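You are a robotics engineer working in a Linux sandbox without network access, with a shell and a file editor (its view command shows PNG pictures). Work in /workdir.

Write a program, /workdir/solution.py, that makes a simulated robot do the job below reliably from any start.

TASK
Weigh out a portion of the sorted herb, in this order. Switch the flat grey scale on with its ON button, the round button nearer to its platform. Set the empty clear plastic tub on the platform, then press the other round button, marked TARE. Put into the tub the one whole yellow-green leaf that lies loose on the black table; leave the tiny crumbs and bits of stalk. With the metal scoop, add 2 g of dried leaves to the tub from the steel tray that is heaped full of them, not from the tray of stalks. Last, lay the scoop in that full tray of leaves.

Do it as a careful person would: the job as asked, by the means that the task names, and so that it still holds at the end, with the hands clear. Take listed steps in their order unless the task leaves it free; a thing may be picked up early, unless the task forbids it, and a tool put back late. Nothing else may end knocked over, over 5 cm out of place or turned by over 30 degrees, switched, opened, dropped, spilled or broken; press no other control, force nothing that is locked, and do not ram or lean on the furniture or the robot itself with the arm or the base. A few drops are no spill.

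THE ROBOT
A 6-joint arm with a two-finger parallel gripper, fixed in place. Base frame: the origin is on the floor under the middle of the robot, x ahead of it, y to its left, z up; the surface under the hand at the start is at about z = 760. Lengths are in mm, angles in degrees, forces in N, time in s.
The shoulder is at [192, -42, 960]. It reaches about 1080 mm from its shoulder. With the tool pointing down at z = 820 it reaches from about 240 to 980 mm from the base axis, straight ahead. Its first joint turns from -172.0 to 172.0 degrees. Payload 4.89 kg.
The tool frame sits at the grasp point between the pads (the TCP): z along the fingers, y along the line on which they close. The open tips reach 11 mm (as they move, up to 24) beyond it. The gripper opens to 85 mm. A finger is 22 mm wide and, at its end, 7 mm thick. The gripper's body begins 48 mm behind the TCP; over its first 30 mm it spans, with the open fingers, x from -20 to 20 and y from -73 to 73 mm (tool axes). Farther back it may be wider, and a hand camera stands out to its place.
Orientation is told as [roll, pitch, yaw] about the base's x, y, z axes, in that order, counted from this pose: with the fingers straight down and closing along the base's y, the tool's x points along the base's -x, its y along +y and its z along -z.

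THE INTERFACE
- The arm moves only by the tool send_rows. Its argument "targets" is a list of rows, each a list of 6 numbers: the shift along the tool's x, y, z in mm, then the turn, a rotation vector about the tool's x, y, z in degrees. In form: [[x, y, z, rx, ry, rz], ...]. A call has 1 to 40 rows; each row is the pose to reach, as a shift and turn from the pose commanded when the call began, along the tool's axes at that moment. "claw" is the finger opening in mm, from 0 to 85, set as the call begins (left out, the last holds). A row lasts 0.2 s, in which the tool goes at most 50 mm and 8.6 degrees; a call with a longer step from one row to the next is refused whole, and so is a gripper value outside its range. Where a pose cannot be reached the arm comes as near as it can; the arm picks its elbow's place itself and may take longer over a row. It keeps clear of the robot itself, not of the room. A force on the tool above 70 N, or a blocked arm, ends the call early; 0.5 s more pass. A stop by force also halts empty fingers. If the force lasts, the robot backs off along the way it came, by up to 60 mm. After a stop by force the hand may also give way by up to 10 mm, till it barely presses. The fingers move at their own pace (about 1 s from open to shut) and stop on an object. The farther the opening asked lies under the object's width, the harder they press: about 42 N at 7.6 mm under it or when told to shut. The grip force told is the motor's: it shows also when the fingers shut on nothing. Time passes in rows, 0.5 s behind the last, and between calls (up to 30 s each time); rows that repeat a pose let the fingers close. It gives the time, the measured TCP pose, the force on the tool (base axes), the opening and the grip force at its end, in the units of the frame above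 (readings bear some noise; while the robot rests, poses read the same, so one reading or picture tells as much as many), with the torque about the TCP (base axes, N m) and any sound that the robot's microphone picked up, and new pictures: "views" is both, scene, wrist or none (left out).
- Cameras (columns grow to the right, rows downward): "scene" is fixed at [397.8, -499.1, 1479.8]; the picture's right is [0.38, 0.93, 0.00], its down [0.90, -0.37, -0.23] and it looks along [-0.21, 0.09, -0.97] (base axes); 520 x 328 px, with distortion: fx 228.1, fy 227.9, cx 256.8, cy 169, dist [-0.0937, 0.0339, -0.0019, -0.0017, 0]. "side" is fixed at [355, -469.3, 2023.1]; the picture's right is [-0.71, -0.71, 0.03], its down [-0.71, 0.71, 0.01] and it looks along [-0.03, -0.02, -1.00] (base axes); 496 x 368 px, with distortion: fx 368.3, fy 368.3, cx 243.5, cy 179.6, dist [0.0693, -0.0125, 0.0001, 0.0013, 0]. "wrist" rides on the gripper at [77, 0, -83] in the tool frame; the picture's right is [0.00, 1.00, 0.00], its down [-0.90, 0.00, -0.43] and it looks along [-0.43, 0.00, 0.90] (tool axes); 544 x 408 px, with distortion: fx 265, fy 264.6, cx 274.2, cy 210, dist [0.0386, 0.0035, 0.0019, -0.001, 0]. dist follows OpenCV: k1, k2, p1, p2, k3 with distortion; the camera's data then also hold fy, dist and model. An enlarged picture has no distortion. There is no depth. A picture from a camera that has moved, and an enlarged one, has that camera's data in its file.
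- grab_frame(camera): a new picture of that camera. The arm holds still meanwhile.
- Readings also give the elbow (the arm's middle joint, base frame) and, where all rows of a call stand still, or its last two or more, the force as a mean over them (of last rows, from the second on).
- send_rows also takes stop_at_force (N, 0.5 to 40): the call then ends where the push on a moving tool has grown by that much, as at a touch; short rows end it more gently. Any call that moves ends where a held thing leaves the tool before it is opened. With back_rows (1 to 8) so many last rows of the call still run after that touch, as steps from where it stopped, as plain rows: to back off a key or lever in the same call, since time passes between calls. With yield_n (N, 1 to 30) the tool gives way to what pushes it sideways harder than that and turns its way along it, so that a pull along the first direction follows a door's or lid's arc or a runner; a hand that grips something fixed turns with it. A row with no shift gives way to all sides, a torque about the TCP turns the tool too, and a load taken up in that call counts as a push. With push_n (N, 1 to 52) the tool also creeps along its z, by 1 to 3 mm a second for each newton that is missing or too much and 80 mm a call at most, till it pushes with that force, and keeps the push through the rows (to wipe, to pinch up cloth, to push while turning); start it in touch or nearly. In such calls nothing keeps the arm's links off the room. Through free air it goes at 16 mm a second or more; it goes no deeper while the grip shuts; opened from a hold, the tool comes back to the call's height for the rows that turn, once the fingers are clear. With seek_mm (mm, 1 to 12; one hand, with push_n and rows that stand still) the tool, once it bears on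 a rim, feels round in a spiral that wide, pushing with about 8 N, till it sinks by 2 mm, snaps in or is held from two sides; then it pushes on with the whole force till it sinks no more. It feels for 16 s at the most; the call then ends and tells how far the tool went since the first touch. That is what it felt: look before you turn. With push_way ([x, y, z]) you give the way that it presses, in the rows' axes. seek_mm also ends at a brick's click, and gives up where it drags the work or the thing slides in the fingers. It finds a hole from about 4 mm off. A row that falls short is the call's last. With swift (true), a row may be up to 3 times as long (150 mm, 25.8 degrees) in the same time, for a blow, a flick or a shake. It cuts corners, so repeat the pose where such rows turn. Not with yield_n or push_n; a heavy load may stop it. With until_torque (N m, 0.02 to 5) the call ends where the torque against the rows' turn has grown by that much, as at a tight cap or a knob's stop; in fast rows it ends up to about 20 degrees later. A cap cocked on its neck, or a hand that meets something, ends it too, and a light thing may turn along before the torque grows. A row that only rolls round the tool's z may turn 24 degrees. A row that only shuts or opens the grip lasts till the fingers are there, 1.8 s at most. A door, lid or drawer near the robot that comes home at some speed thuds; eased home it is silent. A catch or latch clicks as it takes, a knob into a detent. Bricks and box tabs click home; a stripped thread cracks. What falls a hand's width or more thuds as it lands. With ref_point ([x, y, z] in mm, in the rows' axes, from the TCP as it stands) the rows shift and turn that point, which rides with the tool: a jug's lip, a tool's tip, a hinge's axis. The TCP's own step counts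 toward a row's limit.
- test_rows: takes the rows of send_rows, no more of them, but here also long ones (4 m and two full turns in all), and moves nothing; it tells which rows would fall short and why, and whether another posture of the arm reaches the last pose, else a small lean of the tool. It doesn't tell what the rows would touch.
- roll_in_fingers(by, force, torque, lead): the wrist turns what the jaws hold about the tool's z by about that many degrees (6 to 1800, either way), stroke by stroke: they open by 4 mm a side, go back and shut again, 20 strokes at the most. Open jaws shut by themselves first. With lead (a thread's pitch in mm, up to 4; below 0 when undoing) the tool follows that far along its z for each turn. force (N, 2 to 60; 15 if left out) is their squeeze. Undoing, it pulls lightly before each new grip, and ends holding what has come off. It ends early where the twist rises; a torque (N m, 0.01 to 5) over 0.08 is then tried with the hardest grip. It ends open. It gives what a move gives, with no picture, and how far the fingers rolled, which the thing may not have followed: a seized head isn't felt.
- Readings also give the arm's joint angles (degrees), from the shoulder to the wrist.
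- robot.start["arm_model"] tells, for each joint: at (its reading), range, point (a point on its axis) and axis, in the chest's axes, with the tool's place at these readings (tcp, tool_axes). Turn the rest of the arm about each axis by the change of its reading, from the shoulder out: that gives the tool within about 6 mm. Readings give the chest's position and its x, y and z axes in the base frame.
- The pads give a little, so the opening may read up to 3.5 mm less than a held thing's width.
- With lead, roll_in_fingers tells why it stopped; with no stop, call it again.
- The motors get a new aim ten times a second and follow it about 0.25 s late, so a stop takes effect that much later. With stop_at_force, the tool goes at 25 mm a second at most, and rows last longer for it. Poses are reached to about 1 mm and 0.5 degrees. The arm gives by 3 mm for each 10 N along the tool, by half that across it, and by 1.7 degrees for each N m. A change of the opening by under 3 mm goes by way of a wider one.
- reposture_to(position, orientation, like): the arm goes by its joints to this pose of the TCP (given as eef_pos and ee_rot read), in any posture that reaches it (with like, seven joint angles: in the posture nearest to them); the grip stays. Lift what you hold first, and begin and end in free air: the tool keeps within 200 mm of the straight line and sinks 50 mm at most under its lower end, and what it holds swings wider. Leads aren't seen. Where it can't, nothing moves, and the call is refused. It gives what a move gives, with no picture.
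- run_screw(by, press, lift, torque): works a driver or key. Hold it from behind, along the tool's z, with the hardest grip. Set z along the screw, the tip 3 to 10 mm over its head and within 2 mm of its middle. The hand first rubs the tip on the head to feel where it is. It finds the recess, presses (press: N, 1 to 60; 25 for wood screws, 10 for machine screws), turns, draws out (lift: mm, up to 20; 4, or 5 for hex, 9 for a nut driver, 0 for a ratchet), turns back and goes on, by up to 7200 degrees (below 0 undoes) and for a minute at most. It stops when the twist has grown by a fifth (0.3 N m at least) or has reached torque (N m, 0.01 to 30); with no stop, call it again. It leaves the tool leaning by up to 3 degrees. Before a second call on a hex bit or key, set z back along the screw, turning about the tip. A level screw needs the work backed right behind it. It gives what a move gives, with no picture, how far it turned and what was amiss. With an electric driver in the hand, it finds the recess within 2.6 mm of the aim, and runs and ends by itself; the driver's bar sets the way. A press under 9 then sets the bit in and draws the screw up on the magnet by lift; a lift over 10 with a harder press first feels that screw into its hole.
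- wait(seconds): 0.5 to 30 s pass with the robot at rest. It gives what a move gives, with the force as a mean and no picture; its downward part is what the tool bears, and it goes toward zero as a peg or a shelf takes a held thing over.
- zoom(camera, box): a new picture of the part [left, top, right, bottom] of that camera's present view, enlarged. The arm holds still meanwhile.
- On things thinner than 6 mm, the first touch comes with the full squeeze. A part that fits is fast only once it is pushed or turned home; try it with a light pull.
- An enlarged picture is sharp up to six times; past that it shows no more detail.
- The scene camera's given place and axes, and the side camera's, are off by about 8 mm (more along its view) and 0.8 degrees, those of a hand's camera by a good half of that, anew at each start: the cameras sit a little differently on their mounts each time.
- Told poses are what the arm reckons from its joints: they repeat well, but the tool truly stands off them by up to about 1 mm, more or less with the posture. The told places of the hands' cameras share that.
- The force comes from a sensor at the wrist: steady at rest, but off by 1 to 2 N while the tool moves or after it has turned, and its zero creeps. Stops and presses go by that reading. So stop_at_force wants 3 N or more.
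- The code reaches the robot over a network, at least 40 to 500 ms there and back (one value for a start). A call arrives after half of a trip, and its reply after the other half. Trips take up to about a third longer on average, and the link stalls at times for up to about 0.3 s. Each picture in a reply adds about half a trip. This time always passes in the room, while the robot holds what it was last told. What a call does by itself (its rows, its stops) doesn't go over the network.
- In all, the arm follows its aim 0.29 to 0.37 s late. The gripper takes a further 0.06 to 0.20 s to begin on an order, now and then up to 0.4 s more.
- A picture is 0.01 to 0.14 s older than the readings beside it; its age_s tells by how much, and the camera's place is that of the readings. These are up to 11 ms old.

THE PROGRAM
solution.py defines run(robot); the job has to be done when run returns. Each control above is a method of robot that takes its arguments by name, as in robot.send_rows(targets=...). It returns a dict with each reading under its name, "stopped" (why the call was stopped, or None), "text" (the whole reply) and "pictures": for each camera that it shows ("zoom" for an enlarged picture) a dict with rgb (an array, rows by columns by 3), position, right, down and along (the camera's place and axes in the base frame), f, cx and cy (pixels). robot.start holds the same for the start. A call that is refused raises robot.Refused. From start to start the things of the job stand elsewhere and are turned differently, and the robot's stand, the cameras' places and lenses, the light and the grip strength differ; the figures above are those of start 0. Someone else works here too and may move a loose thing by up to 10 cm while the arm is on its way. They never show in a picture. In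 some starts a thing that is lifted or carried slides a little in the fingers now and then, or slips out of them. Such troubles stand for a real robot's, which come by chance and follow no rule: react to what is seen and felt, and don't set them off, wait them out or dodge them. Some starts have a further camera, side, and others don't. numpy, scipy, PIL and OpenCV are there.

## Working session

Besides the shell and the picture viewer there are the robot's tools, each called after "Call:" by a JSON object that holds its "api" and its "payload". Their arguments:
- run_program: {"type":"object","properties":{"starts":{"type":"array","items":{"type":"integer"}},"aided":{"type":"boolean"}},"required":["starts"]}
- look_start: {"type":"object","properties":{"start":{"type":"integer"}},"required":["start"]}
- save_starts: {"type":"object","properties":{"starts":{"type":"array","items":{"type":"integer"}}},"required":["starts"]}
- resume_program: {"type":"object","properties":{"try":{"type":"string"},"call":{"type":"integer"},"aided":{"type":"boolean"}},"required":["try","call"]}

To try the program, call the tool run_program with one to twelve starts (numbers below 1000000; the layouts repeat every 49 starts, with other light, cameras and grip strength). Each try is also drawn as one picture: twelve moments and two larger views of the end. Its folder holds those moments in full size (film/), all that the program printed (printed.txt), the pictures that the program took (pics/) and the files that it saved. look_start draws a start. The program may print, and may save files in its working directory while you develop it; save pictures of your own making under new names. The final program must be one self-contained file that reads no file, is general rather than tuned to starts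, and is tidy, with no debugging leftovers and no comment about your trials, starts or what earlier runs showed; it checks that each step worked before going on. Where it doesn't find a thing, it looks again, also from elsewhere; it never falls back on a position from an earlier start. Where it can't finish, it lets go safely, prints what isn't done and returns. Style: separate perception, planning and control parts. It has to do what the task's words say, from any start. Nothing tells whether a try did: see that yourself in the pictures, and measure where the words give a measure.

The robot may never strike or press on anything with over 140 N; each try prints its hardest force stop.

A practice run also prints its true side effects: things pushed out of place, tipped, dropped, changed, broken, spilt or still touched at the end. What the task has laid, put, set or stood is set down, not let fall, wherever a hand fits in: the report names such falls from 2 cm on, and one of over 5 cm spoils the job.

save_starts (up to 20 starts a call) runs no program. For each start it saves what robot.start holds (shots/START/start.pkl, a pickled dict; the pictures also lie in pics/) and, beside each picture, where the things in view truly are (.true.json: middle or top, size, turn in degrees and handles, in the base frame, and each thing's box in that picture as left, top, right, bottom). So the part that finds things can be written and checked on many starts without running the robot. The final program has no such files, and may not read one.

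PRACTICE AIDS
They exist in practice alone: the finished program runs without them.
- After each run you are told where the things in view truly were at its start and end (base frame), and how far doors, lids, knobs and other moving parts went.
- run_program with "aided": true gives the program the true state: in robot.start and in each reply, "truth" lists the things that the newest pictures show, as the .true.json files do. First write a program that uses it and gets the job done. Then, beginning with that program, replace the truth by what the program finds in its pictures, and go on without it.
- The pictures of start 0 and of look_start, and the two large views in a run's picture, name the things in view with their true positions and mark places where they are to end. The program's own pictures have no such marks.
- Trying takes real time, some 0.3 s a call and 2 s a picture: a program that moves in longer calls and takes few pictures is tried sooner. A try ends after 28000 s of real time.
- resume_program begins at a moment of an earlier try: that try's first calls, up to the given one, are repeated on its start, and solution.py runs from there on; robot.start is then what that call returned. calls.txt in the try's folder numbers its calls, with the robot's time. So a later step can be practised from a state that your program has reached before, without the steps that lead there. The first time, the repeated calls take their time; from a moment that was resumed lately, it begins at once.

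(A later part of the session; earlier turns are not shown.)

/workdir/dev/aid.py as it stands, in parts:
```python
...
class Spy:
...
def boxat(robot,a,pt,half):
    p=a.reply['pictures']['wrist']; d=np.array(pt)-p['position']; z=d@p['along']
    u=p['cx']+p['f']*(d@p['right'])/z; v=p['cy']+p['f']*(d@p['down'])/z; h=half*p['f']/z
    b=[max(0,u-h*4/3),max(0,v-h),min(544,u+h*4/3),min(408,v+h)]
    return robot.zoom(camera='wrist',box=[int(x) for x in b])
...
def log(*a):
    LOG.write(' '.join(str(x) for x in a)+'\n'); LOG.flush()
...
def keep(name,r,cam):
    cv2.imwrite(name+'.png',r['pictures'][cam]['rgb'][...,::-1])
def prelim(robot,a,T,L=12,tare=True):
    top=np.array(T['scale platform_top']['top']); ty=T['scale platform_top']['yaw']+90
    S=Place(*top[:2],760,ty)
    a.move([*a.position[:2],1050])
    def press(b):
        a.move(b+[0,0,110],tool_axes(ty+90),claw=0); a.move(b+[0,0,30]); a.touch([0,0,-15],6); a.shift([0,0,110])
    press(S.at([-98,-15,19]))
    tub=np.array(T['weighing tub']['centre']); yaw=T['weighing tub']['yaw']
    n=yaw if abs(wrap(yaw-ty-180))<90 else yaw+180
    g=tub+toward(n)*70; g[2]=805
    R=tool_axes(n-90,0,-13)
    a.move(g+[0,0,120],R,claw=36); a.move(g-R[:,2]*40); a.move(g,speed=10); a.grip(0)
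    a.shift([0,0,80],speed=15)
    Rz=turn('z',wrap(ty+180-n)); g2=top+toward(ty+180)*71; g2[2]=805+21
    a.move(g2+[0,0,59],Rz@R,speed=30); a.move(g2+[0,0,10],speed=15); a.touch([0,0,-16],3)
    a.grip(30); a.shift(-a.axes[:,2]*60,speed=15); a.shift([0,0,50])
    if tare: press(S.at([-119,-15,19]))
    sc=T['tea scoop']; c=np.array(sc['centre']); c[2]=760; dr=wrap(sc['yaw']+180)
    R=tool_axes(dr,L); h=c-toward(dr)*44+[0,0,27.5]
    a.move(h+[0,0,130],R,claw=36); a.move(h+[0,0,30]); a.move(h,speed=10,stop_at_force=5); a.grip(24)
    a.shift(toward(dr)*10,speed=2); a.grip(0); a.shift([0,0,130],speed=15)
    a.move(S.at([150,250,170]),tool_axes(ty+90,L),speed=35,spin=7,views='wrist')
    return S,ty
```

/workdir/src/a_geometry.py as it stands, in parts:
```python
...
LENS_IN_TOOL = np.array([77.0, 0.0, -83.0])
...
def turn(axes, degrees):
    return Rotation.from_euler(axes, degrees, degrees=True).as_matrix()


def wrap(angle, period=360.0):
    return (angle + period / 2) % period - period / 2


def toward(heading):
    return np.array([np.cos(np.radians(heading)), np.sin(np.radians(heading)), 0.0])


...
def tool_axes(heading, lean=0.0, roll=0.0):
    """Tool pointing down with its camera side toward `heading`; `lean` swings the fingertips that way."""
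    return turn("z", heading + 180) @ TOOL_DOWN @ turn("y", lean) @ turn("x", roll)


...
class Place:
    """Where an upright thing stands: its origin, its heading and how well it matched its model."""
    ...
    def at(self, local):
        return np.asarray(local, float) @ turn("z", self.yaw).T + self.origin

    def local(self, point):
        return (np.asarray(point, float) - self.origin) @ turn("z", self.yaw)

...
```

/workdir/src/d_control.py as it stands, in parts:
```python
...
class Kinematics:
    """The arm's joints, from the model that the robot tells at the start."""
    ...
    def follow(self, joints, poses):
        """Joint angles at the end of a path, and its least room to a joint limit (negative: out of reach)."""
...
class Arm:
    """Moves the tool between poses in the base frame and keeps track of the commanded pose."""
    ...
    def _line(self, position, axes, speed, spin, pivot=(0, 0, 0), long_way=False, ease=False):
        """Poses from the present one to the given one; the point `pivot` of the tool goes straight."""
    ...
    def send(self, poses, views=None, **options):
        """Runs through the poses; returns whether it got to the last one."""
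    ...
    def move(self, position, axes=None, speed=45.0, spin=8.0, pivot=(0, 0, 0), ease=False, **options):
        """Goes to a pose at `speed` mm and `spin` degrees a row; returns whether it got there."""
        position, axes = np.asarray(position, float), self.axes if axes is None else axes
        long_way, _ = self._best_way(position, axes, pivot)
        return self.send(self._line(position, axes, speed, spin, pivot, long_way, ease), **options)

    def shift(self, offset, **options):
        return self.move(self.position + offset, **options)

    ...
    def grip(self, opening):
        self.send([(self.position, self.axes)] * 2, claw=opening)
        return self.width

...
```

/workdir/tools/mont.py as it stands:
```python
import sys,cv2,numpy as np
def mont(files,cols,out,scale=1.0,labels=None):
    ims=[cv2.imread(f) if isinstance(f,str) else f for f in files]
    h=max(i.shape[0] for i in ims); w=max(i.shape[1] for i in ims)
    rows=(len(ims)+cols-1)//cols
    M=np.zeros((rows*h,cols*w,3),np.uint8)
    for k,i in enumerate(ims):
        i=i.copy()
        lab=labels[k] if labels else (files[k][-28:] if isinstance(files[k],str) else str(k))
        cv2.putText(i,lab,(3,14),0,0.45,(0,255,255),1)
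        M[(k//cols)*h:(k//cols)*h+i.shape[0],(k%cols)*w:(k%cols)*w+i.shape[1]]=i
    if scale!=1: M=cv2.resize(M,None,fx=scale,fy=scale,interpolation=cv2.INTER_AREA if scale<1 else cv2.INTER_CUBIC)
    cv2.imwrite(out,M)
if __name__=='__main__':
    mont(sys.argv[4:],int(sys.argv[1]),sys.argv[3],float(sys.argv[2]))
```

View /workdir/runs/015_start24/film.png

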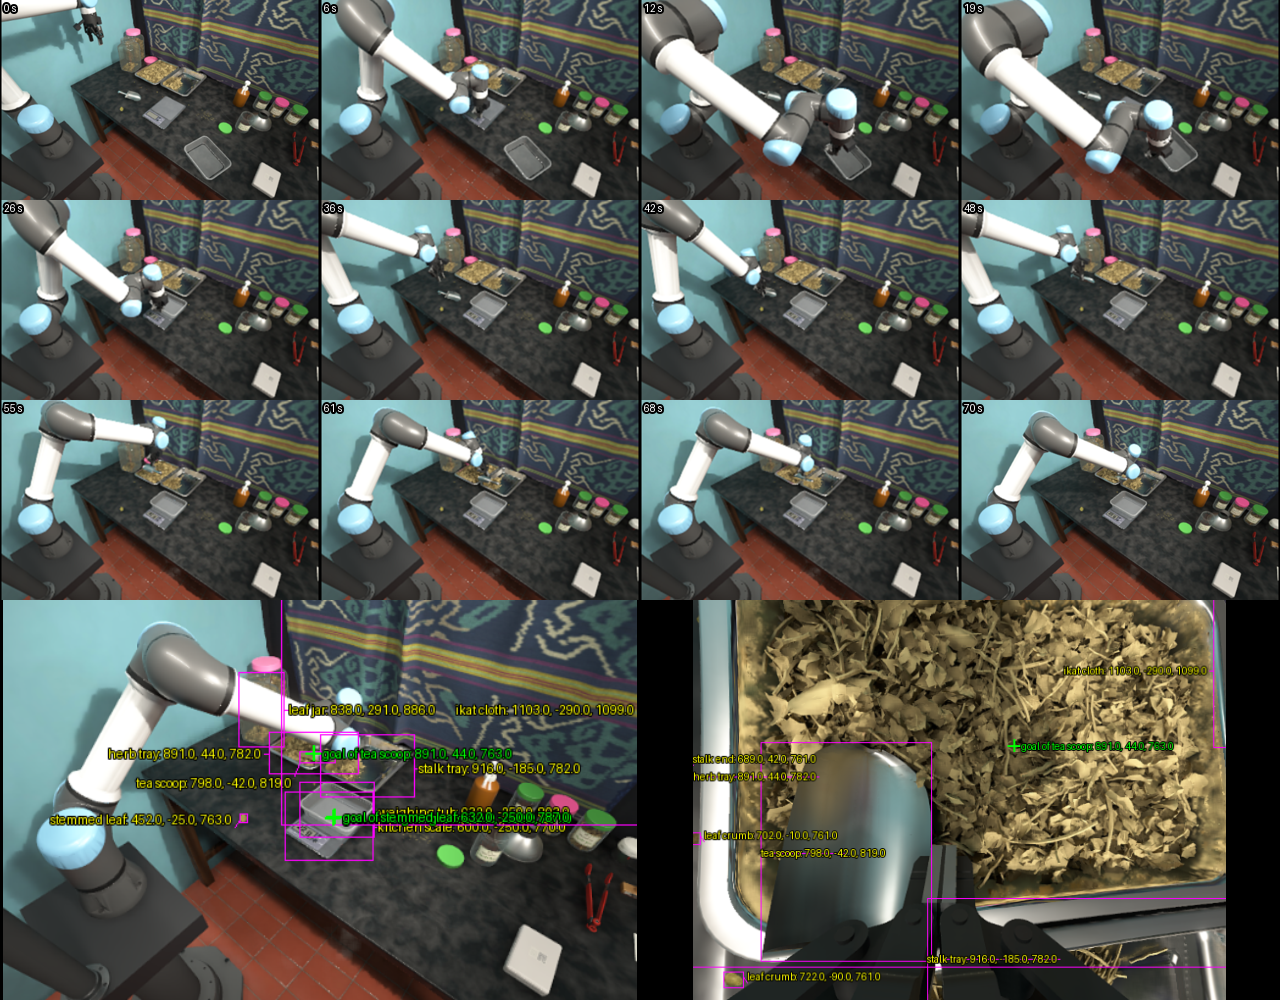

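```bash
cd /workdir && python3 - <<'E'
s=open('dev/aid.py').read()
i=s.index("    sc=T['tea scoop']")
s=s[:i]+'''    for k in range(4):
        sc=T['tea scoop']; c=np.array(sc['centre']); c[2]=760; dr=wrap(sc['yaw']+180)
        R=tool_axes(dr,L); h=c-toward(dr)*(29+23.5*np.sin(np.radians(L))+11*np.cos(np.radians(L))-0.6)+[0,0,28]
        log('grasp room',a.room(h+[0,0,130],R),a.room(h,R))
        a.move(h+[0,0,130 if k==0 else 60],R,claw=36,views='wrist')
        if k>0 and np.linalg.norm(np.array(T['tea scoop']['centre'][:2])-c[:2])<3: break
        if k>0: a.shift([0,0,70],views='wrist'); log('moved',T['tea scoop'])
    keep('pregrasp',a.reply,'wrist')
    a.move(h,speed=10,stop_at_force=5); a.grip(24)
    a.shift(toward(dr)*10,speed=2); a.grip(0); a.shift([0,0,130],speed=15)
    a.move(S.at([150,250,170]),tool_axes(ty+90,L),speed=35,spin=7,views='wrist'); keep('held',a.reply,'wrist')
    return S,ty
'''
open('dev/aid.py','w').write(s)
E
cat > dev/e14.py <<'E'
def run(robot):
    robot=Spy(robot); a=Arm(robot); T=robot.T; L=30
    mode={328:0,579:1,522:2,462:3,271:4,494:5,516:6,555:7}[int(robot.start['eef_pos'][0])]
    robot.grab_frame(camera='side')
    S,ty=prelim(robot,a,T,L=L,tare=mode%4!=0); Y=Place(*S.at([260,294,0])[:2],760,ty)
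    G=turn('x',-12)@tool_axes(0,L); tip=G.T@np.array([122.5,0,-21])
    def pose(t,pitch,roll=0,hd=90):
        R=turn('z',ty+hd)@turn('y',pitch)@turn('x',roll)@G
        return t-R@tip,R
    def go(t,pitch,roll=0,hd=90,**kw):
        p,R=pose(t,pitch,roll,hd)
        room=round(a.room(p,R))
        ok=a.move(p,R,pivot=tip,**kw)
        log(S.local(t).round(),pitch,roll,room,a.width,a.reply['time_s'],a.reply['wrist_force'])
        return ok
    def shake(d,n=3,**kw):
        p,R=a.position,a.axes
        a.send([(p+np.array(d)*s,R) for s in [1,-1]*n+[0]],swift=True,**kw)
    for k,x in enumerate([-60,0,-95,-30,30]):
        hd=90; P=lambda y,z: Y.at([x,y,z])
        if mode in (0,1):
            v=8 if mode==0 else 1.6
            go(P(-50,110),35,speed=30,spin=6); go(P(-50,42),35,speed=20)
            go(P(-35,11),35,speed=min(v,5)); go(P(25,11),30,speed=v); go(P(35,50),0,speed=min(v*2,6),spin=3)
        elif mode==2:
            go(P(-40,110),25,speed=30,spin=6); go(P(-40,45),25,speed=20)
            go(P(-25,20),25,speed=3); go(P(55,20),22,speed=4); go(P(62,55),0,speed=4,spin=3)
        elif mode==3:
            go(P(-35,110),60,speed=30,spin=6); go(P(-35,42),60,speed=20)
            go(P(-35,4),60,speed=4,stop_at_force=4); go(P(0,5),30,speed=4,spin=2); go(P(30,5),25,speed=4); go(P(40,50),0,speed=5,spin=3)
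        elif mode==4:
            go(P(-40,110),30,speed=30,spin=6); go(P(-40,45),30,speed=20)
            go(P(22,9),30,speed=4); go(P(45,18),15,speed=4,spin=2); go(P(55,55),-5,speed=5,spin=3)
        elif mode==5:
            go(P(-45,110),28,speed=30,spin=6); go(P(-45,42),28,speed=20)
            a.send([pose(P(-20,16),28),pose(P(10,13),26),pose(P(40,15),22),pose(P(55,35),15),pose(P(58,55),8),pose(P(58,65),0)])
        elif mode==6:
            go(P(-50,110),30,speed=30,spin=6); go(P(-50,42),30,speed=20)
            a.send([pose(P(-50+i*2.5,max(11,42-i*3.5)),30,[0,7,14,7,0,-7,-14,-7][i%8]) for i in range(1,33)]); go(P(40,50),0,speed=5,spin=3)
        else:
            hd=25; y=[-20,20,-40,0,40][k]; P=lambda s,z: Y.at([0,y,z]+toward(hd)*s)
            go(P(-20,110),14,hd=hd,speed=30,spin=6); go(P(-20,45),14,hd=hd,speed=20)
            go(P(10,12),14,hd=hd,speed=3,stop_at_force=6); go(P(75,12),12,hd=hd,speed=4,stop_at_force=6); go(P(85,55),-5,hd=hd,speed=5,spin=3)
        go(Y.at([x*.5,60,150]),-35,speed=20,spin=6)
        shake(toward(ty+90)*25,views='wrist'); keep(f'c{k}_a_load',a.reply,'wrist')
        go(Y.at([x*.5,50,140]),-5,speed=20,spin=6)
        hd=125
        go(S.at([10,-10,130]),-5,hd=hd,speed=35,spin=6,ease=True)
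        go(S.at([10,-20,85]),30,hd=hd,speed=25,spin=7)
        go(S.at([10,-20,72]),65,hd=hd,speed=20,spin=5,views='wrist'); keep(f'c{k}_b_65',a.reply,'wrist')
        go(S.at([10,-25,75]),115,hd=hd,speed=20,spin=5)
        d=toward(ty+hd); shake(d*10)
        go(S.at([0,0,130]),10,hd=hd,speed=25,spin=7)
        go(S.at([35,75,290]),0,-14,speed=35,spin=7,views='wrist'); keep(f'c{k}_c_look',a.reply,'wrist')
        keep(f'c{k}_d_zoom',boxat(robot,a,S.at([-30,0,23]),90),'zoom')
    go(Y.at([-20,50,140]),0,speed=35,spin=6)
    go(Y.at([45,40,28]),8,hd=35,speed=25,spin=7); a.grip(35); a.shift([0,0,150],views='wrist'); keep('final_tray',a.reply,'wrist')
    R=tool_axes(ty+180,25.5); a.move(S.at([-30,0,260])-R@LENS_IN_TOOL,R,claw=85,views='wrist'); keep('final_wrist',a.reply,'wrist')
    keep('final_zoom',boxat(robot,a,S.at([-30,0,25]),105),'zoom')
E
cat src/a_geometry.py src/d_control.py dev/aid.py dev/e14.py > solution.py; python3 - <<'E'
import pickle,numpy as np
exec(open('src/a_geometry.py').read()); exec(open('src/d_control.py').read())
import json
L=30;G=turn('x',-12)@tool_axes(0,L); tip=G.T@np.array([122.5,0,-21])
for st in (4,10,12,19,13):
    s=pickle.load(open(f'shots/{st}/start.pkl','rb')); K=Kinematics(s)
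    top=[t for f in ('side','scene') for t in json.load(open(f'shots/{st}/pics/000_{f}.true.json'))['things'] if t['name']=='scale platform'][0]['top']
    S=Place(top[0],top[1],760,0); Y=Place(*S.at([260,294,0])[:2],760,0)
    def pose(t,pitch,roll=0,hd=90):
        R=turn('z',hd)@turn('y',pitch)@turn('x',roll)@G
        return t-R@tip,R
    j=np.array([-10,45,62,123,90,72.]);out=[]
    for p in [pose(Y.at([30,-50,11]),35),pose(Y.at([15,60,150]),-35),pose(S.at([10,-10,130]),-5,0,125),pose(S.at([10,-20,72]),65,0,125),pose(S.at([10,-25,75]),115,0,125),pose(S.at([0,0,130]),10,0,125),pose(S.at([35,75,290]),0,-14),pose(Y.at([0,0,110]),14,0,25),pose(Y.at([77,36,12]),12,0,25),pose(Y.at([45,40,28]),8,0,35)]:
        for _ in range(3): j,r=K.follow(j,[p])
        out.append(round(r))
    print(st,out)
E
```

```text
4 [37, 32, -54, 59, 20, 43, 69, 35, 31, 43]
10 [34, 21, -64, -104, -122, -36, -65, -85, -74, -82]
12 [65, 57, 46, 44, 5, 66, 79, 37, 32, 45]
19 [54, 50, 30, 51, 13, 56, 77, 36, 32, 44]
13 [52, 43, -6, -111, -130, -51, -73, -95, -85, -92]
```

```bash
cd /workdir && cat > tools/ikscan.py <<'E'
import pickle,numpy as np,json,glob
exec(open('src/a_geometry.py').read()); exec(open('src/d_control.py').read())
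def truth(st):
    T={}
    for f in sorted(glob.glob(f'shots/{st}/pics/000_*.true.json')):
        for t in json.load(open(f))['things']: T[t['name']+('_top' if 'top' in t else '')]=t
    return T
def stands():
    out={}
    for st in range(36):
        T=truth(st)
        if 'scale platform_top' not in T: continue
        t=T['scale platform_top']; ty=t['yaw']+90
        loc=(turn('z',-ty)@np.array(t['top']))[:2]
        out.setdefault((int(round(loc[0]/25)*25),int(round(loc[1]/25)*25),round(ty)),[]).append(st)
    return out
class Fake:
    def __init__(s,start): s.start=start
def path(K,j,poses,tip=(0,0,0)):
    a=Arm.__new__(Arm); rooms=[]
    for _ in range(4): j,r=K.follow(j,poses[:1])
    a.position,a.axes=poses[0]; rooms.append(r)
    for p,R in poses[1:]:
        j,r=K.follow(j,a._line(p,R,40,8,np.array(tip))); rooms.append(r); a.position,a.axes=p,R
    return j,[int(round(r)) for r in rooms]
E
python3 - <<'E'
exec(open('tools/ikscan.py').read())
ss=stands()
for k in sorted(ss): print(k,ss[k])
L=30;G=turn('x',-12)@tool_axes(0,L); tip=G.T@np.array([122.5,0,-21])
K=Kinematics(pickle.load(open('shots/4/start.pkl','rb')))
def pose(t,pitch,roll=0,hd=90):
    R=turn('z',hd)@turn('y',pitch)@turn('x',roll)@G
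    return t-R@tip,R
for sx,sy in sorted({k[:2] for k in ss}):
    S=Place(sx+6,sy,760,0); Y=Place(*S.at([260,294,0])[:2],760,0); o=[]
    for hd in (90,100,110,125,140,160):
        j,r=path(K,np.array([-10,45,62,123,90,72.]),[pose(Y.at([15,60,150]),-5),pose(S.at([10,-10,130]),-5),pose(S.at([10,-20,85]),30,0,(90+hd)/2),pose(S.at([10,-20,72]),65,0,hd),pose(S.at([10,-25,75]),115,0,hd)],tip)
        o.append((hd,min(r)))
    print(sx,sy,o)
E
```

```text
(575, -300, 0) [1]
(575, -250, -45) [18]
(575, -250, 0) [5, 12, 25, 32]
(575, -200, -45) [29]
(575, -200, 0) [16]
(625, -300, 0) [8, 13, 20]
(625, -250, -45) [0, 9, 21, 33]
(625, -250, 0) [15, 19, 22, 23, 24, 27]
(625, -200, -45) [3, 11, 14, 26]
(675, -300, -45) [6, 17]
(675, -300, 0) [10, 35]
(675, -250, -45) [2, 28, 30, 31]
(675, -250, 0) [4, 7]
(675, -200, -45) [34]
575 -300 [(90, 19), (100, 23), (110, 16), (125, 7), (140, 3), (160, 13)]
575 -250 [(90, 13), (100, 24), (110, 16), (125, 5), (140, -1), (160, 6)]
575 -200 [(90, 7), (100, 19), (110, 17), (125, 4), (140, -4), (160, -1)]
625 -300 [(90, 17), (100, 30), (110, 23), (125, 14), (140, 10), (160, 17)]
625 -250 [(90, 12), (100, 24), (110, 23), (125, 13), (140, 7), (160, 11)]
625 -200 [(90, 7), (100, 19), (110, 24), (125, 13), (140, 5), (160, 6)]
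675 -300 [(90, 16), (100, 28), (110, 29), (125, 21), (140, 17), (160, 21)]
675 -250 [(90, 11), (100, 23), (110, 29), (125, 20), (140, 14), (160, 17)]
675 -200 [(90, 6), (100, 18), (110, 30), (125, 20), (140, 13), (160, 13)]
```

```bash
cd /workdir && python3 - <<'E'
s=open('dev/e14.py').read()
s=s.replace("        hd=125\n","        hd=105\n").replace("go(S.at([10,-10,130]),-5,hd=hd,","go(S.at([5,-10,130]),-5,").replace("go(S.at([10,-20,85]),30,hd=hd,","go(S.at([5,-20,85]),30,hd=97,").replace("S.at([10,-20,72])","S.at([5,-20,72])").replace("S.at([10,-25,75])","S.at([5,-25,75])").replace("go(S.at([0,0,130]),10,hd=hd,","go(S.at([0,0,130]),10,hd=92,")
open('dev/e14.py','w').write(s)
E
cat src/a_geometry.py src/d_control.py dev/aid.py dev/e14.py > solution.py
```

```text
(no output)
```

Call:
{"api": "run_program", "payload": {"starts": [4,10,12,13,19,22,24,27], "aided": true}}

```text
start 4: the program ran to its end; ended at 301 s after 111 calls; force stops 0; side effects: none; picture: runs/016_start4/film.png
truly, at the start (base frame, mm): scale power button middle [584.0, -265.0, 777.0], slid to -0.0 (shut 0.0, open 2.0); weighing tub middle [503.0, -633.0, 782.0], turned -84.0 degrees; scale platform top [681.0, -250.0, 781.0], turned -90.0 degrees; scale tare button middle [562.0, -265.0, 777.0], slid to -0.0 (shut 0.0, open 2.0); stemmed leaf middle [598.0, -19.0, 763.0], turned 137.0 degrees; tea scoop middle [587.0, 220.0, 777.0], turned 122.0 degrees; herb tray middle [941.0, 44.0, 782.0], turned -90.0 degrees; herb tray top [941.0, 44.0, 763.0], turned -90.0 degrees
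truly, at the end (base frame, mm): scale power button middle [584.0, -265.0, 777.0], slid to -0.0 (shut 0.0, open 2.0); weighing tub middle [681.0, -250.0, 803.0], turned 0.0 degrees; scale platform top [681.0, -250.0, 781.0], turned -90.0 degrees; scale tare button middle [562.0, -265.0, 777.0], slid to -0.0 (shut 0.0, open 2.0); stemmed leaf middle [587.0, -26.0, 763.0], turned 111.0 degrees; tea scoop middle [920.0, 22.0, 784.0], turned -149.0 degrees; herb tray middle [941.0, 44.0, 782.0], turned -90.0 degrees; herb tray top [941.0, 44.0, 763.0], turned -90.0 degrees; kitchen scale middle [650.0, -250.0, 770.0], turned -90.0 degrees; stalk end middle [752.0, -152.0, 761.0], turned 60.0 degrees; leaf crumb middle [800.0, -330.0, 761.0], turned -80.0 degrees; leaf crumb middle [752.0, -10.0, 761.0], turned 70.0 degrees; stalk tray middle [966.0, -185.0, 782.0], turned -90.0 degrees; small screw lid middle [760.0, -590.0, 767.0], turned -90.0 degrees
truly, parts that move: scale power button slides from 0 (shut) to 2 (open) mm: -0 at the start, -0 to 1.3 on the way, -0 at the end; scale tare button slides from 0 (shut) to 2 (open) mm: -0 at the start, -0 to -0 on the way, -0 at the end; syrup pump slides from 0 (shut) to 13 (open) mm: -0 at the start, -0 to -0 on the way, -0 at the end
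   stop: stopped in row 8: the force on the tool changed by as much as was asked; the commanded pos [583.3, -264.8, 800.8] [0.3, -0.3, 1.4]
   stop: stopped in row 8: the force on the tool changed by as much as was asked; the commanded pos [610.0, -250.1, 825.9] [0.2, 0.4, 0.2]

start 10: the program ran to its end; ended at 399 s after 120 calls; force stops 0; side effects: none; picture: runs/016_start10/film.png
truly, at the start (base frame, mm): scale power button middle [583.0, -315.0, 777.0], slid to -0.0 (shut 0.0, open 2.0); weighing tub middle [553.0, -627.0, 782.0], turned -128.0 degrees; scale platform top [681.0, -300.0, 781.0], turned -90.0 degrees; scale tare button middle [562.0, -315.0, 777.0], slid to -0.0 (shut 0.0, open 2.0); stemmed leaf middle [622.0, -44.0, 763.0], turned 82.0 degrees; tea scoop middle [615.0, 216.0, 777.0], turned -99.0 degrees; herb tray middle [941.0, -6.0, 782.0], turned -90.0 degrees; herb tray top [941.0, -6.0, 763.0], turned -90.0 degrees; kitchen scale middle [650.0, -300.0, 770.0], turned -90.0 degrees
truly, at the end (base frame, mm): scale power button middle [583.0, -315.0, 777.0], slid to -0.0 (shut 0.0, open 2.0); weighing tub middle [681.0, -300.0, 803.0], turned -180.0 degrees; scale platform top [681.0, -300.0, 781.0], turned -90.0 degrees; scale tare button middle [562.0, -315.0, 777.0], slid to -0.0 (shut 0.0, open 2.0); stemmed leaf middle [622.0, -44.0, 763.0], turned 82.0 degrees; tea scoop middle [918.0, -25.0, 783.0], turned -152.0 degrees; herb tray middle [941.0, -6.0, 782.0], turned -90.0 degrees; herb tray top [941.0, -6.0, 763.0], turned -90.0 degrees; kitchen scale middle [650.0, -300.0, 770.0], turned -90.0 degrees; stalk end middle [752.0, -202.0, 761.0], turned 60.0 degrees; leaf crumb middle [800.0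, -380.0, 761.0], turned -80.0 degrees; leaf crumb middle [752.0, -60.0, 761.0], turned 70.0 degrees; stalk tray middle [966.0, -236.0, 782.0], turned -90.0 degrees; small screw lid middle [760.0, -640.0, 767.0], turned -90.0 degrees
truly, parts that move: scale power button slides from 0 (shut) to 2 (open) mm: -0 at the start, -0 to 1.3 on the way, -0 at the end; scale tare button slides from 0 (shut) to 2 (open) mm: -0 at the start, -0 to 1.3 on the way, -0 at the end; syrup pump slides from 0 (shut) to 13 (open) mm: -0 at the start, -0 to -0 on the way, -0 at the end
   stop: stopped in row 7: the force on the tool changed by as much as was asked; the commanded pos [583.1, -315.1, 801.4] [0.1, 0.4, 1.3]
   stop: stopped in row 8: the force on the tool changed by as much as was asked; the commanded pos [610.4, -300.0, 825.2] [0.2, -0.6, 0.4]
   stop: stopped in row 8: the force on the tool changed by as much as was asked; the commanded pos [561.9, -314.7, 801.2] [-0.1, 0.2, 1.7]

start 12: the program ran to its end; ended at 289 s after 115 calls; force stops 0; side effects: none; picture: runs/016_start12/film.png
truly, at the start (base frame, mm): weighing tub middle [476.0, -575.0, 782.0], turned -5.0 degrees; scale platform top [581.0, -250.0, 781.0], turned -90.0 degrees; stemmed leaf middle [541.0, -86.0, 763.0], turned -44.0 degrees; tea scoop middle [404.0, 55.0, 777.0], turned -164.0 degrees; herb tray middle [841.0, 44.0, 782.0], turned -90.0 degrees; herb tray top [841.0, 44.0, 763.0], turned -90.0 degrees; leaf jar middle [788.0, 291.0, 886.0], turned -78.0 degrees
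truly, at the end (base frame, mm): scale power button middle [483.0, -265.0, 777.0], slid to -0.0 (shut 0.0, open 2.0); weighing tub middle [582.0, -250.0, 803.0], turned 0.0 degrees; scale platform top [581.0, -250.0, 781.0], turned -90.0 degrees; scale tare button middle [462.0, -265.0, 777.0], slid to -0.0 (shut 0.0, open 2.0); stemmed leaf middle [541.0, -86.0, 763.0], turned -44.0 degrees; tea scoop middle [404.0, 55.0, 777.0], turned -164.0 degrees; herb tray middle [841.0, 44.0, 782.0], turned -90.0 degrees; herb tray top [841.0, 44.0, 763.0], turned -90.0 degrees; kitchen scale middle [550.0, -250.0, 770.0], turned -90.0 degrees; stalk end middle [652.0, -152.0, 761.0], turned 60.0 degrees; leaf crumb middle [700.0, -330.0, 761.0], turned -80.0 degrees; leaf crumb middle [652.0, -10.0, 761.0], turned 70.0 degrees; stalk tray middle [866.0, -186.0, 782.0], turned -90.0 degrees; small screw lid middle [660.0, -590.0, 767.0], turned -90.0 degrees
truly, parts that move: syrup pump slides from 0 (shut) to 13 (open) mm: -0 at the start, -0 to -0 on the way, -0 at the end; scale power button slides from 0 (shut) to 2 (open) mm: -0 at the start, -0 to -0 on the way, -0 at the end; scale tare button slides from 0 (shut) to 2 (open) mm: -0 at the start, -0 to -0 on the way, -0 at the end
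   stop: stopped in row 7: the force on the tool changed by as much as was asked; the commanded pos [482.8, -265.1, 801.4] [0.0, -0.4, 0.8]
   stop: stopped in row 7: the force on the tool changed by as much as was asked; the commanded pos [510.2, -250.5, 826.0] [-0.5, 0.3, 0.0]
   stop: stopped in row 7: the force on the tool changed by as much as was asked; the commanded pos [462.2, -265.3, 801.1] [0.0, 0.6, 1.0]

start 13: the program ran to its end; ended at 334 s after 122 calls; force stops 0; side effects: tea scoop was let fall 2 cm into its place; picture: runs/016_start13/film.png
truly, at the start (base frame, mm): scale power button middle [534.0, -315.0, 777.0], slid to -0.0 (shut 0.0, open 2.0); weighing tub middle [446.0, -603.0, 782.0], turned 1.0 degrees; scale platform top [631.0, -300.0, 781.0], turned -90.0 degrees; scale tare button middle [512.0, -315.0, 777.0], slid to -0.0 (shut 0.0, open 2.0); stemmed leaf middle [639.0, 84.0, 763.0], turned -129.0 degrees; tea scoop middle [509.0, 12.0, 777.0], turned -127.0 degrees; herb tray middle [891.0, -6.0, 782.0], turned -90.0 degrees; herb tray top [891.0, -6.0, 763.0], turned -90.0 degrees; kitchen scale middle [600.0, -300.0, 770.0], turned -90.0 degrees
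truly, at the end (base frame, mm): scale power button middle [534.0, -315.0, 777.0], slid to -0.0 (shut 0.0, open 2.0); weighing tub middle [631.0, -300.0, 803.0], turned 0.0 degrees; scale platform top [631.0, -300.0, 781.0], turned -90.0 degrees; scale tare button middle [512.0, -315.0, 777.0], slid to -0.0 (shut 0.0, open 2.0); stemmed leaf middle [639.0, 84.0, 763.0], turned -129.0 degrees; tea scoop middle [872.0, -23.0, 783.0], turned -149.0 degrees; herb tray middle [891.0, -6.0, 782.0], turned -90.0 degrees; herb tray top [891.0, -6.0, 763.0], turned -90.0 degrees; kitchen scale middle [600.0, -300.0, 770.0], turned -90.0 degrees; stalk end middle [702.0, -202.0, 761.0], turned 60.0 degrees; leaf crumb middle [750.0, -380.0, 761.0], turned -80.0 degrees; leaf crumb middle [702.0, -60.0, 761.0], turned 70.0 degrees; stalk tray middle [916.0, -235.0, 782.0], turned -90.0 degrees; small screw lid middle [710.0, -640.0, 767.0], turned -90.0 degrees
truly, parts that move: scale power button slides from 0 (shut) to 2 (open) mm: -0 at the start, -0 to 1.2 on the way, -0 at the end; scale tare button slides from 0 (shut) to 2 (open) mm: -0 at the start, -0 to 1.2 on the way, -0 at the end; syrup pump slides from 0 (shut) to 13 (open) mm: -0 at the start, -0 to -0 on the way, -0 at the end
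   stop: stopped in row 7: the force on the tool changed by as much as was asked; the commanded pos [532.5, -314.9, 801.2] [0.0, 0.5, 1.8]
   stop: stopped in row 8: the force on the tool changed by as much as was asked; the commanded pos [560.0, -300.4, 825.7] [0.3, 0.2, 0.6]
   stop: stopped in row 7: the force on the tool changed by as much as was asked; the commanded pos [511.3, -314.7, 801.4] [0.8, -0.2, 1.3]
   stop: stopped in row 10: the force on the tool changed by as much as was asked; the commanded po [831.2, -84.2, 886.5] [0.2, -0.2, -0.7]
   stop: stopped in row 10: the force on the tool changed by as much as was asked; the commanded po [890.5, -83.4, 888.2] [0.5, -0.6, 0.3]
   stop: stopped in row 10: the force on the tool changed by as much as was asked; the commanded po [860.7, -83.1, 882.5] [-0.2, 0.9, 0.5]

start 19: the program ran to its end; ended at 329 s after 111 calls; force stops 0; side effects: none; picture: runs/016_start19/film.png
truly, at the start (base frame, mm): weighing tub middle [524.0, -605.0, 782.0], turned -100.0 degrees; scale platform top [631.0, -250.0, 781.0], turned -90.0 degrees; scale tare button middle [512.0, -265.0, 777.0], slid to -0.0 (shut 0.0, open 2.0); stemmed leaf middle [538.0, -29.0, 763.0], turned 157.0 degrees; tea scoop middle [568.0, -108.0, 777.0], turned 7.0 degrees; herb tray middle [891.0, 44.0, 782.0], turned -90.0 degrees; herb tray top [891.0, 44.0, 763.0], turned -90.0 degrees
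truly, at the end (base frame, mm): scale power button middle [534.0, -265.0, 777.0], slid to -0.0 (shut 0.0, open 2.0); weighing tub middle [631.0, -250.0, 803.0], turned -180.0 degrees; scale platform top [631.0, -250.0, 781.0], turned -90.0 degrees; scale tare button middle [512.0, -265.0, 777.0], slid to -0.0 (shut 0.0, open 2.0); stemmed leaf middle [538.0, -29.0, 763.0], turned 157.0 degrees; tea scoop middle [872.0, 29.0, 788.0], turned -149.0 degrees; herb tray middle [891.0, 44.0, 782.0], turned -90.0 degrees; herb tray top [891.0, 44.0, 763.0], turned -90.0 degrees; kitchen scale middle [600.0, -250.0, 770.0], turned -90.0 degrees; stalk end middle [702.0, -152.0, 761.0], turned 60.0 degrees; leaf crumb middle [750.0, -330.0, 761.0], turned -80.0 degrees; leaf crumb middle [702.0, -10.0, 761.0], turned 70.0 degrees; stalk tray middle [916.0, -185.0, 782.0], turned -90.0 degrees; small screw lid middle [710.0, -590.0, 767.0], turned -90.0 degrees
truly, parts that move: scale tare button slides from 0 (shut) to 2 (open) mm: -0 at the start, -0 to -0 on the way, -0 at the end; scale power button slides from 0 (shut) to 2 (open) mm: -0 at the start, -0 to -0 on the way, -0 at the end; syrup pump slides from 0 (shut) to 13 (open) mm: -0 at the start, -0 to -0 on the way, -0 at the end
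   stop: stopped in row 7: the force on the tool changed by as much as was asked; the commanded pos [532.8, -265.1, 801.5] [0.1, 0.4, 1.6]
   stop: stopped in row 8: the force on the tool changed by as much as was asked; the commanded pos [560.1, -250.3, 825.5] [-0.4, 0.5, 0.5]

start 22: the program ran to its end; ended at 248 s after 105 calls; force stops 0; side effects: something was spilt; picture: runs/016_start22/film.png
truly, at the start (base frame, mm): scale power button middle [534.0, -265.0, 777.0], slid to -0.0 (shut 0.0, open 2.0); weighing tub middle [482.0, -581.0, 782.0], turned 112.0 degrees; scale platform top [631.0, -250.0, 781.0], turned -90.0 degrees; scale tare button middle [512.0, -265.0, 777.0], slid to -0.0 (shut 0.0, open 2.0); stemmed leaf middle [653.0, -80.0, 763.0], turned -109.0 degrees; tea scoop middle [461.0, 58.0, 777.0], turned -3.0 degrees; herb tray middle [891.0, 44.0, 782.0], turned -90.0 degrees; herb tray top [891.0, 44.0, 763.0], turned -90.0 degrees; kitchen scale middle [600.0, -250.0, 770.0], turned -90.0 degrees
truly, at the end (base frame, mm): scale power button middle [534.0, -265.0, 777.0], slid to -0.0 (shut 0.0, open 2.0); weighing tub middle [503.0, -528.0, 782.0], turned 113.0 degrees; scale platform top [631.0, -250.0, 781.0], turned -90.0 degrees; scale tare button middle [512.0, -265.0, 777.0], slid to -0.0 (shut 0.0, open 2.0); stemmed leaf middle [653.0, -80.0, 763.0], turned -109.0 degrees; tea scoop middle [872.0, 32.0, 787.0], turned -147.0 degrees; herb tray middle [891.0, 44.0, 782.0], turned -90.0 degrees; herb tray top [891.0, 44.0, 763.0], turned -90.0 degrees; kitchen scale middle [600.0, -250.0, 770.0], turned -90.0 degrees; stalk end middle [702.0, -152.0, 761.0], turned 60.0 degrees; leaf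 crumb middle [750.0, -330.0, 761.0], turned -80.0 degrees; leaf crumb middle [702.0, -10.0, 761.0], turned 70.0 degrees; stalk tray middle [916.0, -185.0, 782.0], turned -90.0 degrees; small screw lid middle [710.0, -590.0, 767.0], turned -90.0 degrees
truly, parts that move: scale power button slides from 0 (shut) to 2 (open) mm: -0 at the start, -0 to 1.3 on the way, -0 at the end; scale tare button slides from 0 (shut) to 2 (open) mm: -0 at the start, -0 to 1.4 on the way, -0 at the end; syrup pump slides from 0 (shut) to 13 (open) mm: -0 at the start, -0 to -0 on the way, -0 at the end
   stop: stopped in row 7: the force on the tool changed by as much as was asked; the commanded pos [533.0, -264.9, 801.4] [-0.2, 0.3, 1.2]
   stop: stopped in row 7: the force on the tool changed by as much as was asked; the commanded pos [512.0, -264.8, 801.2] [0.0, 0.1, 1.7]

start 24: the program ran to its end; ended at 304 s after 110 calls; force stops 0; side effects: tea scoop was let fall 2 cm into its place; picture: runs/016_start24/film.png
truly, at the start (base frame, mm): weighing tub middle [473.0, -590.0, 782.0], turned 159.0 degrees; scale platform top [631.0, -250.0, 781.0], turned -90.0 degrees; stemmed leaf middle [452.0, -25.0, 763.0], turned 55.0 degrees; tea scoop middle [561.0, 22.0, 777.0], turned 107.0 degrees; herb tray middle [891.0, 44.0, 782.0], turned -90.0 degrees; herb tray top [891.0, 44.0, 763.0], turned -90.0 degrees; leaf jar middle [838.0, 291.0, 886.0], turned -78.0 degrees
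truly, at the end (base frame, mm): scale power button middle [534.0, -265.0, 777.0], slid to -0.0 (shut 0.0, open 2.0); weighing tub middle [631.0, -250.0, 803.0], turned -180.0 degrees; scale platform top [631.0, -250.0, 781.0], turned -90.0 degrees; scale tare button middle [512.0, -265.0, 777.0], slid to -0.0 (shut 0.0, open 2.0); stemmed leaf middle [452.0, -25.0, 763.0], turned 55.0 degrees; tea scoop middle [868.0, 27.0, 784.0], turned -152.0 degrees; herb tray middle [891.0, 44.0, 782.0], turned -90.0 degrees; herb tray top [891.0, 44.0, 763.0], turned -90.0 degrees; kitchen scale middle [600.0, -250.0, 770.0], turned -90.0 degrees; leaf crumb middle [750.0, -330.0, 761.0], turned -80.0 degrees; leaf crumb middle [702.0, -10.0, 761.0], turned 70.0 degrees; stalk tray middle [916.0, -185.0, 782.0], turned -90.0 degrees; small screw lid middle [710.0, -590.0, 767.0], turned -90.0 degrees
truly, parts that move: syrup pump slides from 0 (shut) to 13 (open) mm: -0 at the start, -0 to -0 on the way, -0 at the end; scale power button slides from 0 (shut) to 2 (open) mm: -0 at the start, -0 to -0 on the way, -0 at the end; scale tare button slides from 0 (shut) to 2 (open) mm: -0 at the start, -0 to -0 on the way, -0 at the end
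   stop: stopped in row 8: the force on the tool changed by as much as was asked; the commanded pos [532.4, -265.3, 800.9] [0.3, -0.3, 0.7]
   stop: stopped in row 8: the force on the tool changed by as much as was asked; the commanded pos [560.1, -250.3, 825.8] [0.3, 0.1, 0.5]
   stop: stopped in row 8: the force on the tool changed by as much as was asked; the commanded pos [512.7, -265.0, 800.6] [0.1, -0.2, 1.3]

start 27: the program ran to its end; ended at 328 s after 115 calls; force stops 0; side effects: none; picture: runs/016_start27/film.png
truly, at the start (base frame, mm): scale power button middle [533.0, -265.0, 777.0], slid to -0.0 (shut 0.0, open 2.0); weighing tub middle [467.0, -607.0, 782.0], turned 74.0 degrees; scale platform top [631.0, -250.0, 781.0], turned -90.0 degrees; scale tare button middle [512.0, -265.0, 777.0], slid to -0.0 (shut 0.0, open 2.0); stemmed leaf middle [509.0, 163.0, 763.0], turned -38.0 degrees; tea scoop middle [565.0, -13.0, 777.0], turned -93.0 degrees; herb tray middle [891.0, 44.0, 782.0], turned -90.0 degrees; herb tray top [891.0, 44.0, 763.0], turned -90.0 degrees; kitchen scale middle [600.0, -250.0, 770.0], turned -90.0 degrees; stalk end middle [702.0, -152.0, 761.0], turned 60.0 degrees; stalk end middle [689.0, 41.0, 761.0], turned -55.0 degrees
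truly, at the end (base frame, mm): scale power button middle [533.0, -265.0, 777.0], slid to -0.0 (shut 0.0, open 2.0); weighing tub middle [632.0, -250.0, 803.0], turned 0.0 degrees; scale platform top [631.0, -250.0, 781.0], turned -90.0 degrees; scale tare button middle [512.0, -265.0, 777.0], slid to -0.0 (shut 0.0, open 2.0); stemmed leaf middle [509.0, 163.0, 763.0], turned -38.0 degrees; tea scoop middle [870.0, 24.0, 785.0], turned -143.0 degrees; herb tray middle [891.0, 44.0, 782.0], turned -90.0 degrees; herb tray top [891.0, 44.0, 763.0], turned -90.0 degrees; kitchen scale middle [600.0, -250.0, 770.0], turned -90.0 degrees; stalk end middle [702.0, -152.0, 761.0], turned 60.0 degrees; leaf crumb middle [750.0, -330.0, 761.0], turned -80.0 degrees; leaf crumb middle [702.0, -10.0, 761.0], turned 70.0 degrees; stalk tray middle [916.0, -186.0, 782.0], turned -90.0 degrees; small screw lid middle [710.0, -590.0, 767.0], turned -90.0 degrees
truly, parts that move: scale power button slides from 0 (shut) to 2 (open) mm: -0 at the start, -0 to 1.3 on the way, -0 at the end; scale tare button slides from 0 (shut) to 2 (open) mm: -0 at the start, -0 to 1.2 on the way, -0 at the end; syrup pump slides from 0 (shut) to 13 (open) mm: -0 at the start, -0 to -0 on the way, -0 at the end
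   stop: stopped in row 7: the force on the tool changed by as much as was asked; the commanded pos [533.3, -265.0, 801.1] [0.6, -0.1, 1.8]
   stop: stopped in row 7: the force on the tool changed by as much as was asked; the commanded pos [560.5, -250.4, 826.1] [0.0, 0.1, 0.7]
   stop: stopped in row 7: the force on the tool changed by as much as was asked; the commanded pos [512.5, -265.1, 801.1] [0.1, 0.1, 1.3]
   stop: stopped in row 11: the force on the tool changed by as much as was asked; the commanded po [786.1, -44.9, 836.7] [0.5, 1.5, 0.5]
```

```bash
cd /workdir; head -5 runs/016_start12/log.txt; grep -h -A1 "grasp room" runs/016_start{4,10,13,19,22,24,27}/log.txt | grep -v '^--' | cut -c1-70 | tail -22 | tr '\n' ';'; python3 - <<'E'
import sys,glob,cv2,numpy as np
sys.path.insert(0,'tools'); from mont import mont
ims=[];lab=[]
for s in (4,10,13,19,22,24,27):
    for k in range(5):
        for t in ('a_load','c_look'):
            i=cv2.imread(f'runs/016_start{s}/c{k}_{t}.png')[:260,185:375]; ims.append(np.clip(i*1.3,0,255).astype(np.uint8)); lab.append(f'{s} {k}{t[1:]}')
mont(ims,10,'view/a.png',0.75,lab)
E
```

```text
grasp room 3.6572811765816198 -15.96423992224868
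grasp room 3.658167679347315 -89.30392929668366
[200. 254. 110.] 25 0 81 0.0 52.6 [-0.1, -0.9, 0.7]
[200. 254.  45.] 25 0 77 0.0 54.1 [0.3, -0.6, 0.8]
[200. 269.  20.] 25 0 75 0.0 56.9 [-0.1, -1.1, 1.1]
grasp room 50.168778492258625 50.16880137895268;[200. 244. 110.] 35 0 58 19.2 63.0 [-4.6, -0.6, -9.9];grasp room 50.022460950865764 44.87540164129743;grasp room 50.02389789094741 44.87562233009517;[200. 244. 110.] 35 0 56 19.2 68.8 [-0.4, -0.8, -0.5];grasp room 26.433423931560696 18.724799617332707;grasp room 26.43927838691937 18.766008257806106;moved {'name': 'tea scoop', 'centre': [548.0, -19.0, 778.0], 'size': [;grasp room 40.509043246499616 28.817540406077143;[200. 259. 110.] 60 0 53 19.2 62.0 [-1.3, 1.1, -0.5];grasp room 50.80958477991874 49.6178402047604;grasp room 67.49018421874193 67.49018582751579;[200. 254. 110.] 30 0 71 19.1 61.7 [2.8, 1.2, -4.7];grasp room 49.600497112221404 46.864312894583506;grasp room 62.72293969069369 55.66696147911287;[200. 249. 110.] 28 0 71 19.2 58.4 [0.2, 0.0, -1.6];grasp room 42.68013257821012 37.7311487625977;grasp room 42.68127307241686 37.73014930612453;[200. 244. 110.] 30 0 70 19.2 64.5 [-0.7, 4.7, 0.3];grasp room 51.82591309092416 45.92798907740894;grasp room 52.41753910824826 45.92653906760671;[242. 266. 110.] 14 0 38 18.9 63.1 [0.1, 0.7, -1.9];
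```

View /workdir/view/a.png

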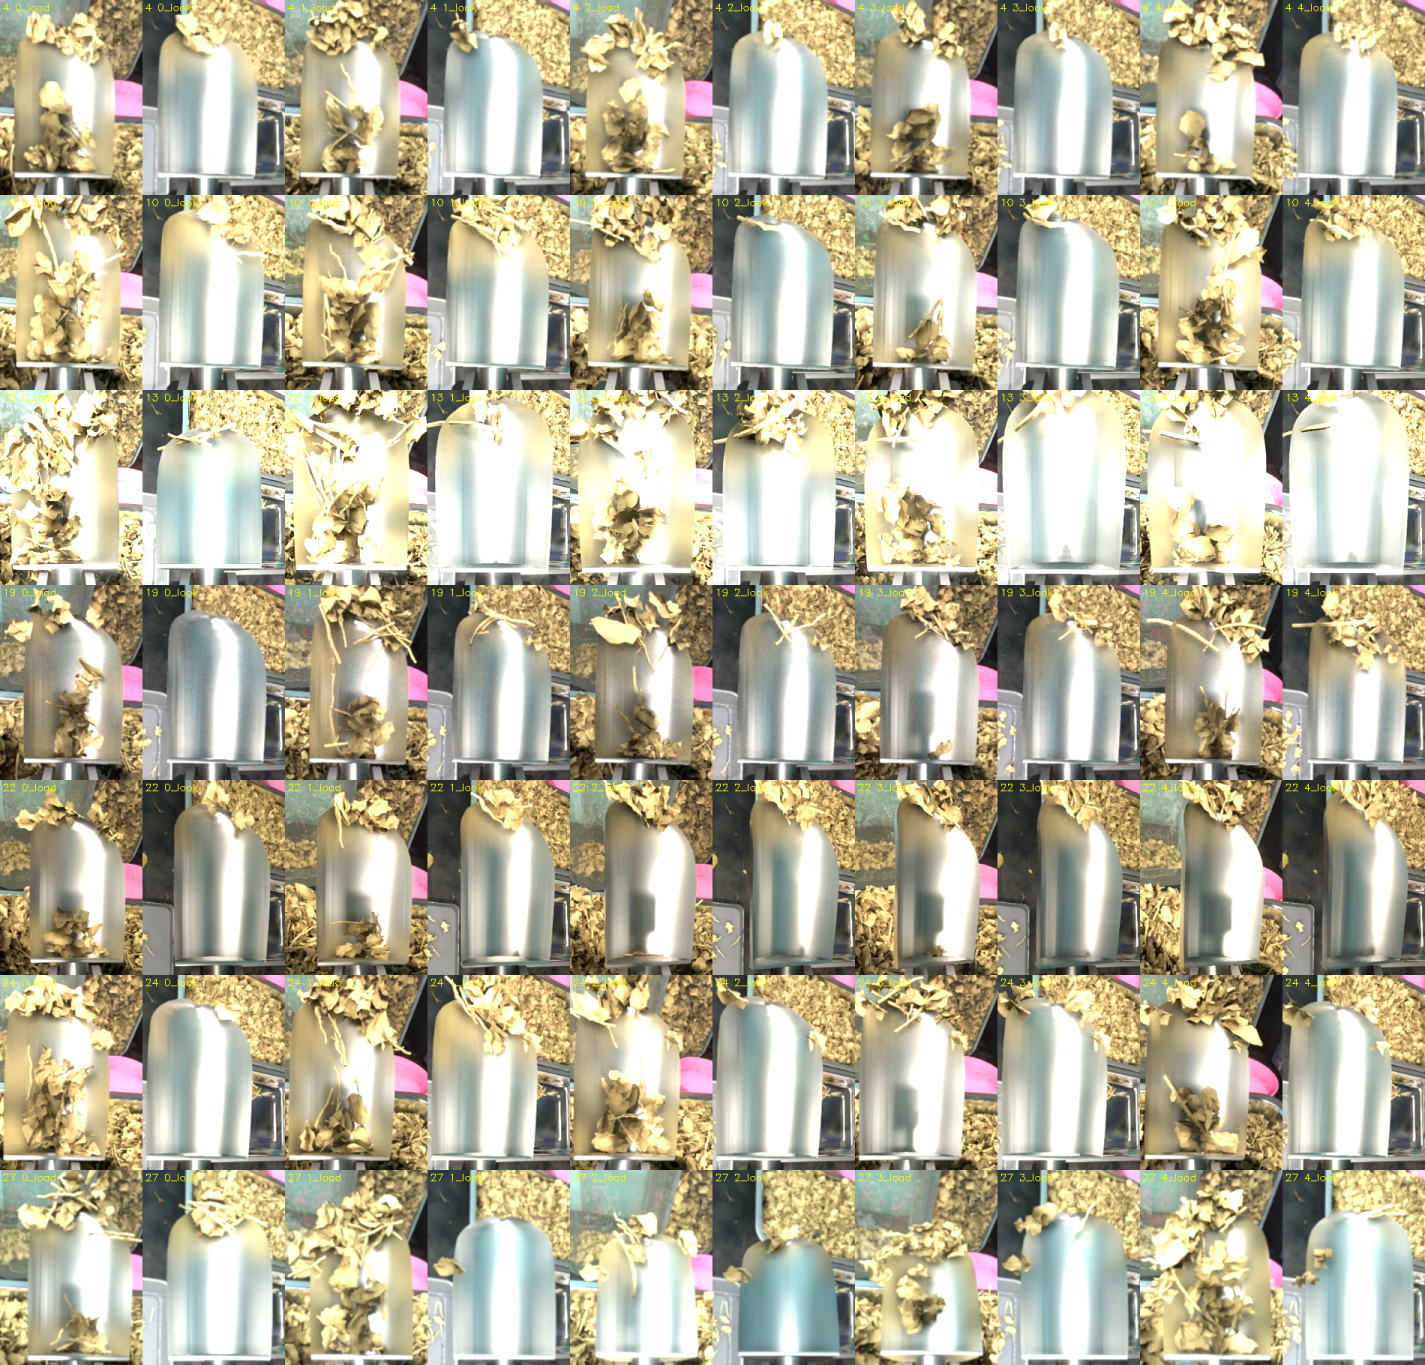

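```bash
cd /workdir && python3 tools/mont.py 5 0.58 view/a.png runs/016_start{4,19,10,27,24}/c?_d_zoom.png
```

```text
(no output)
```

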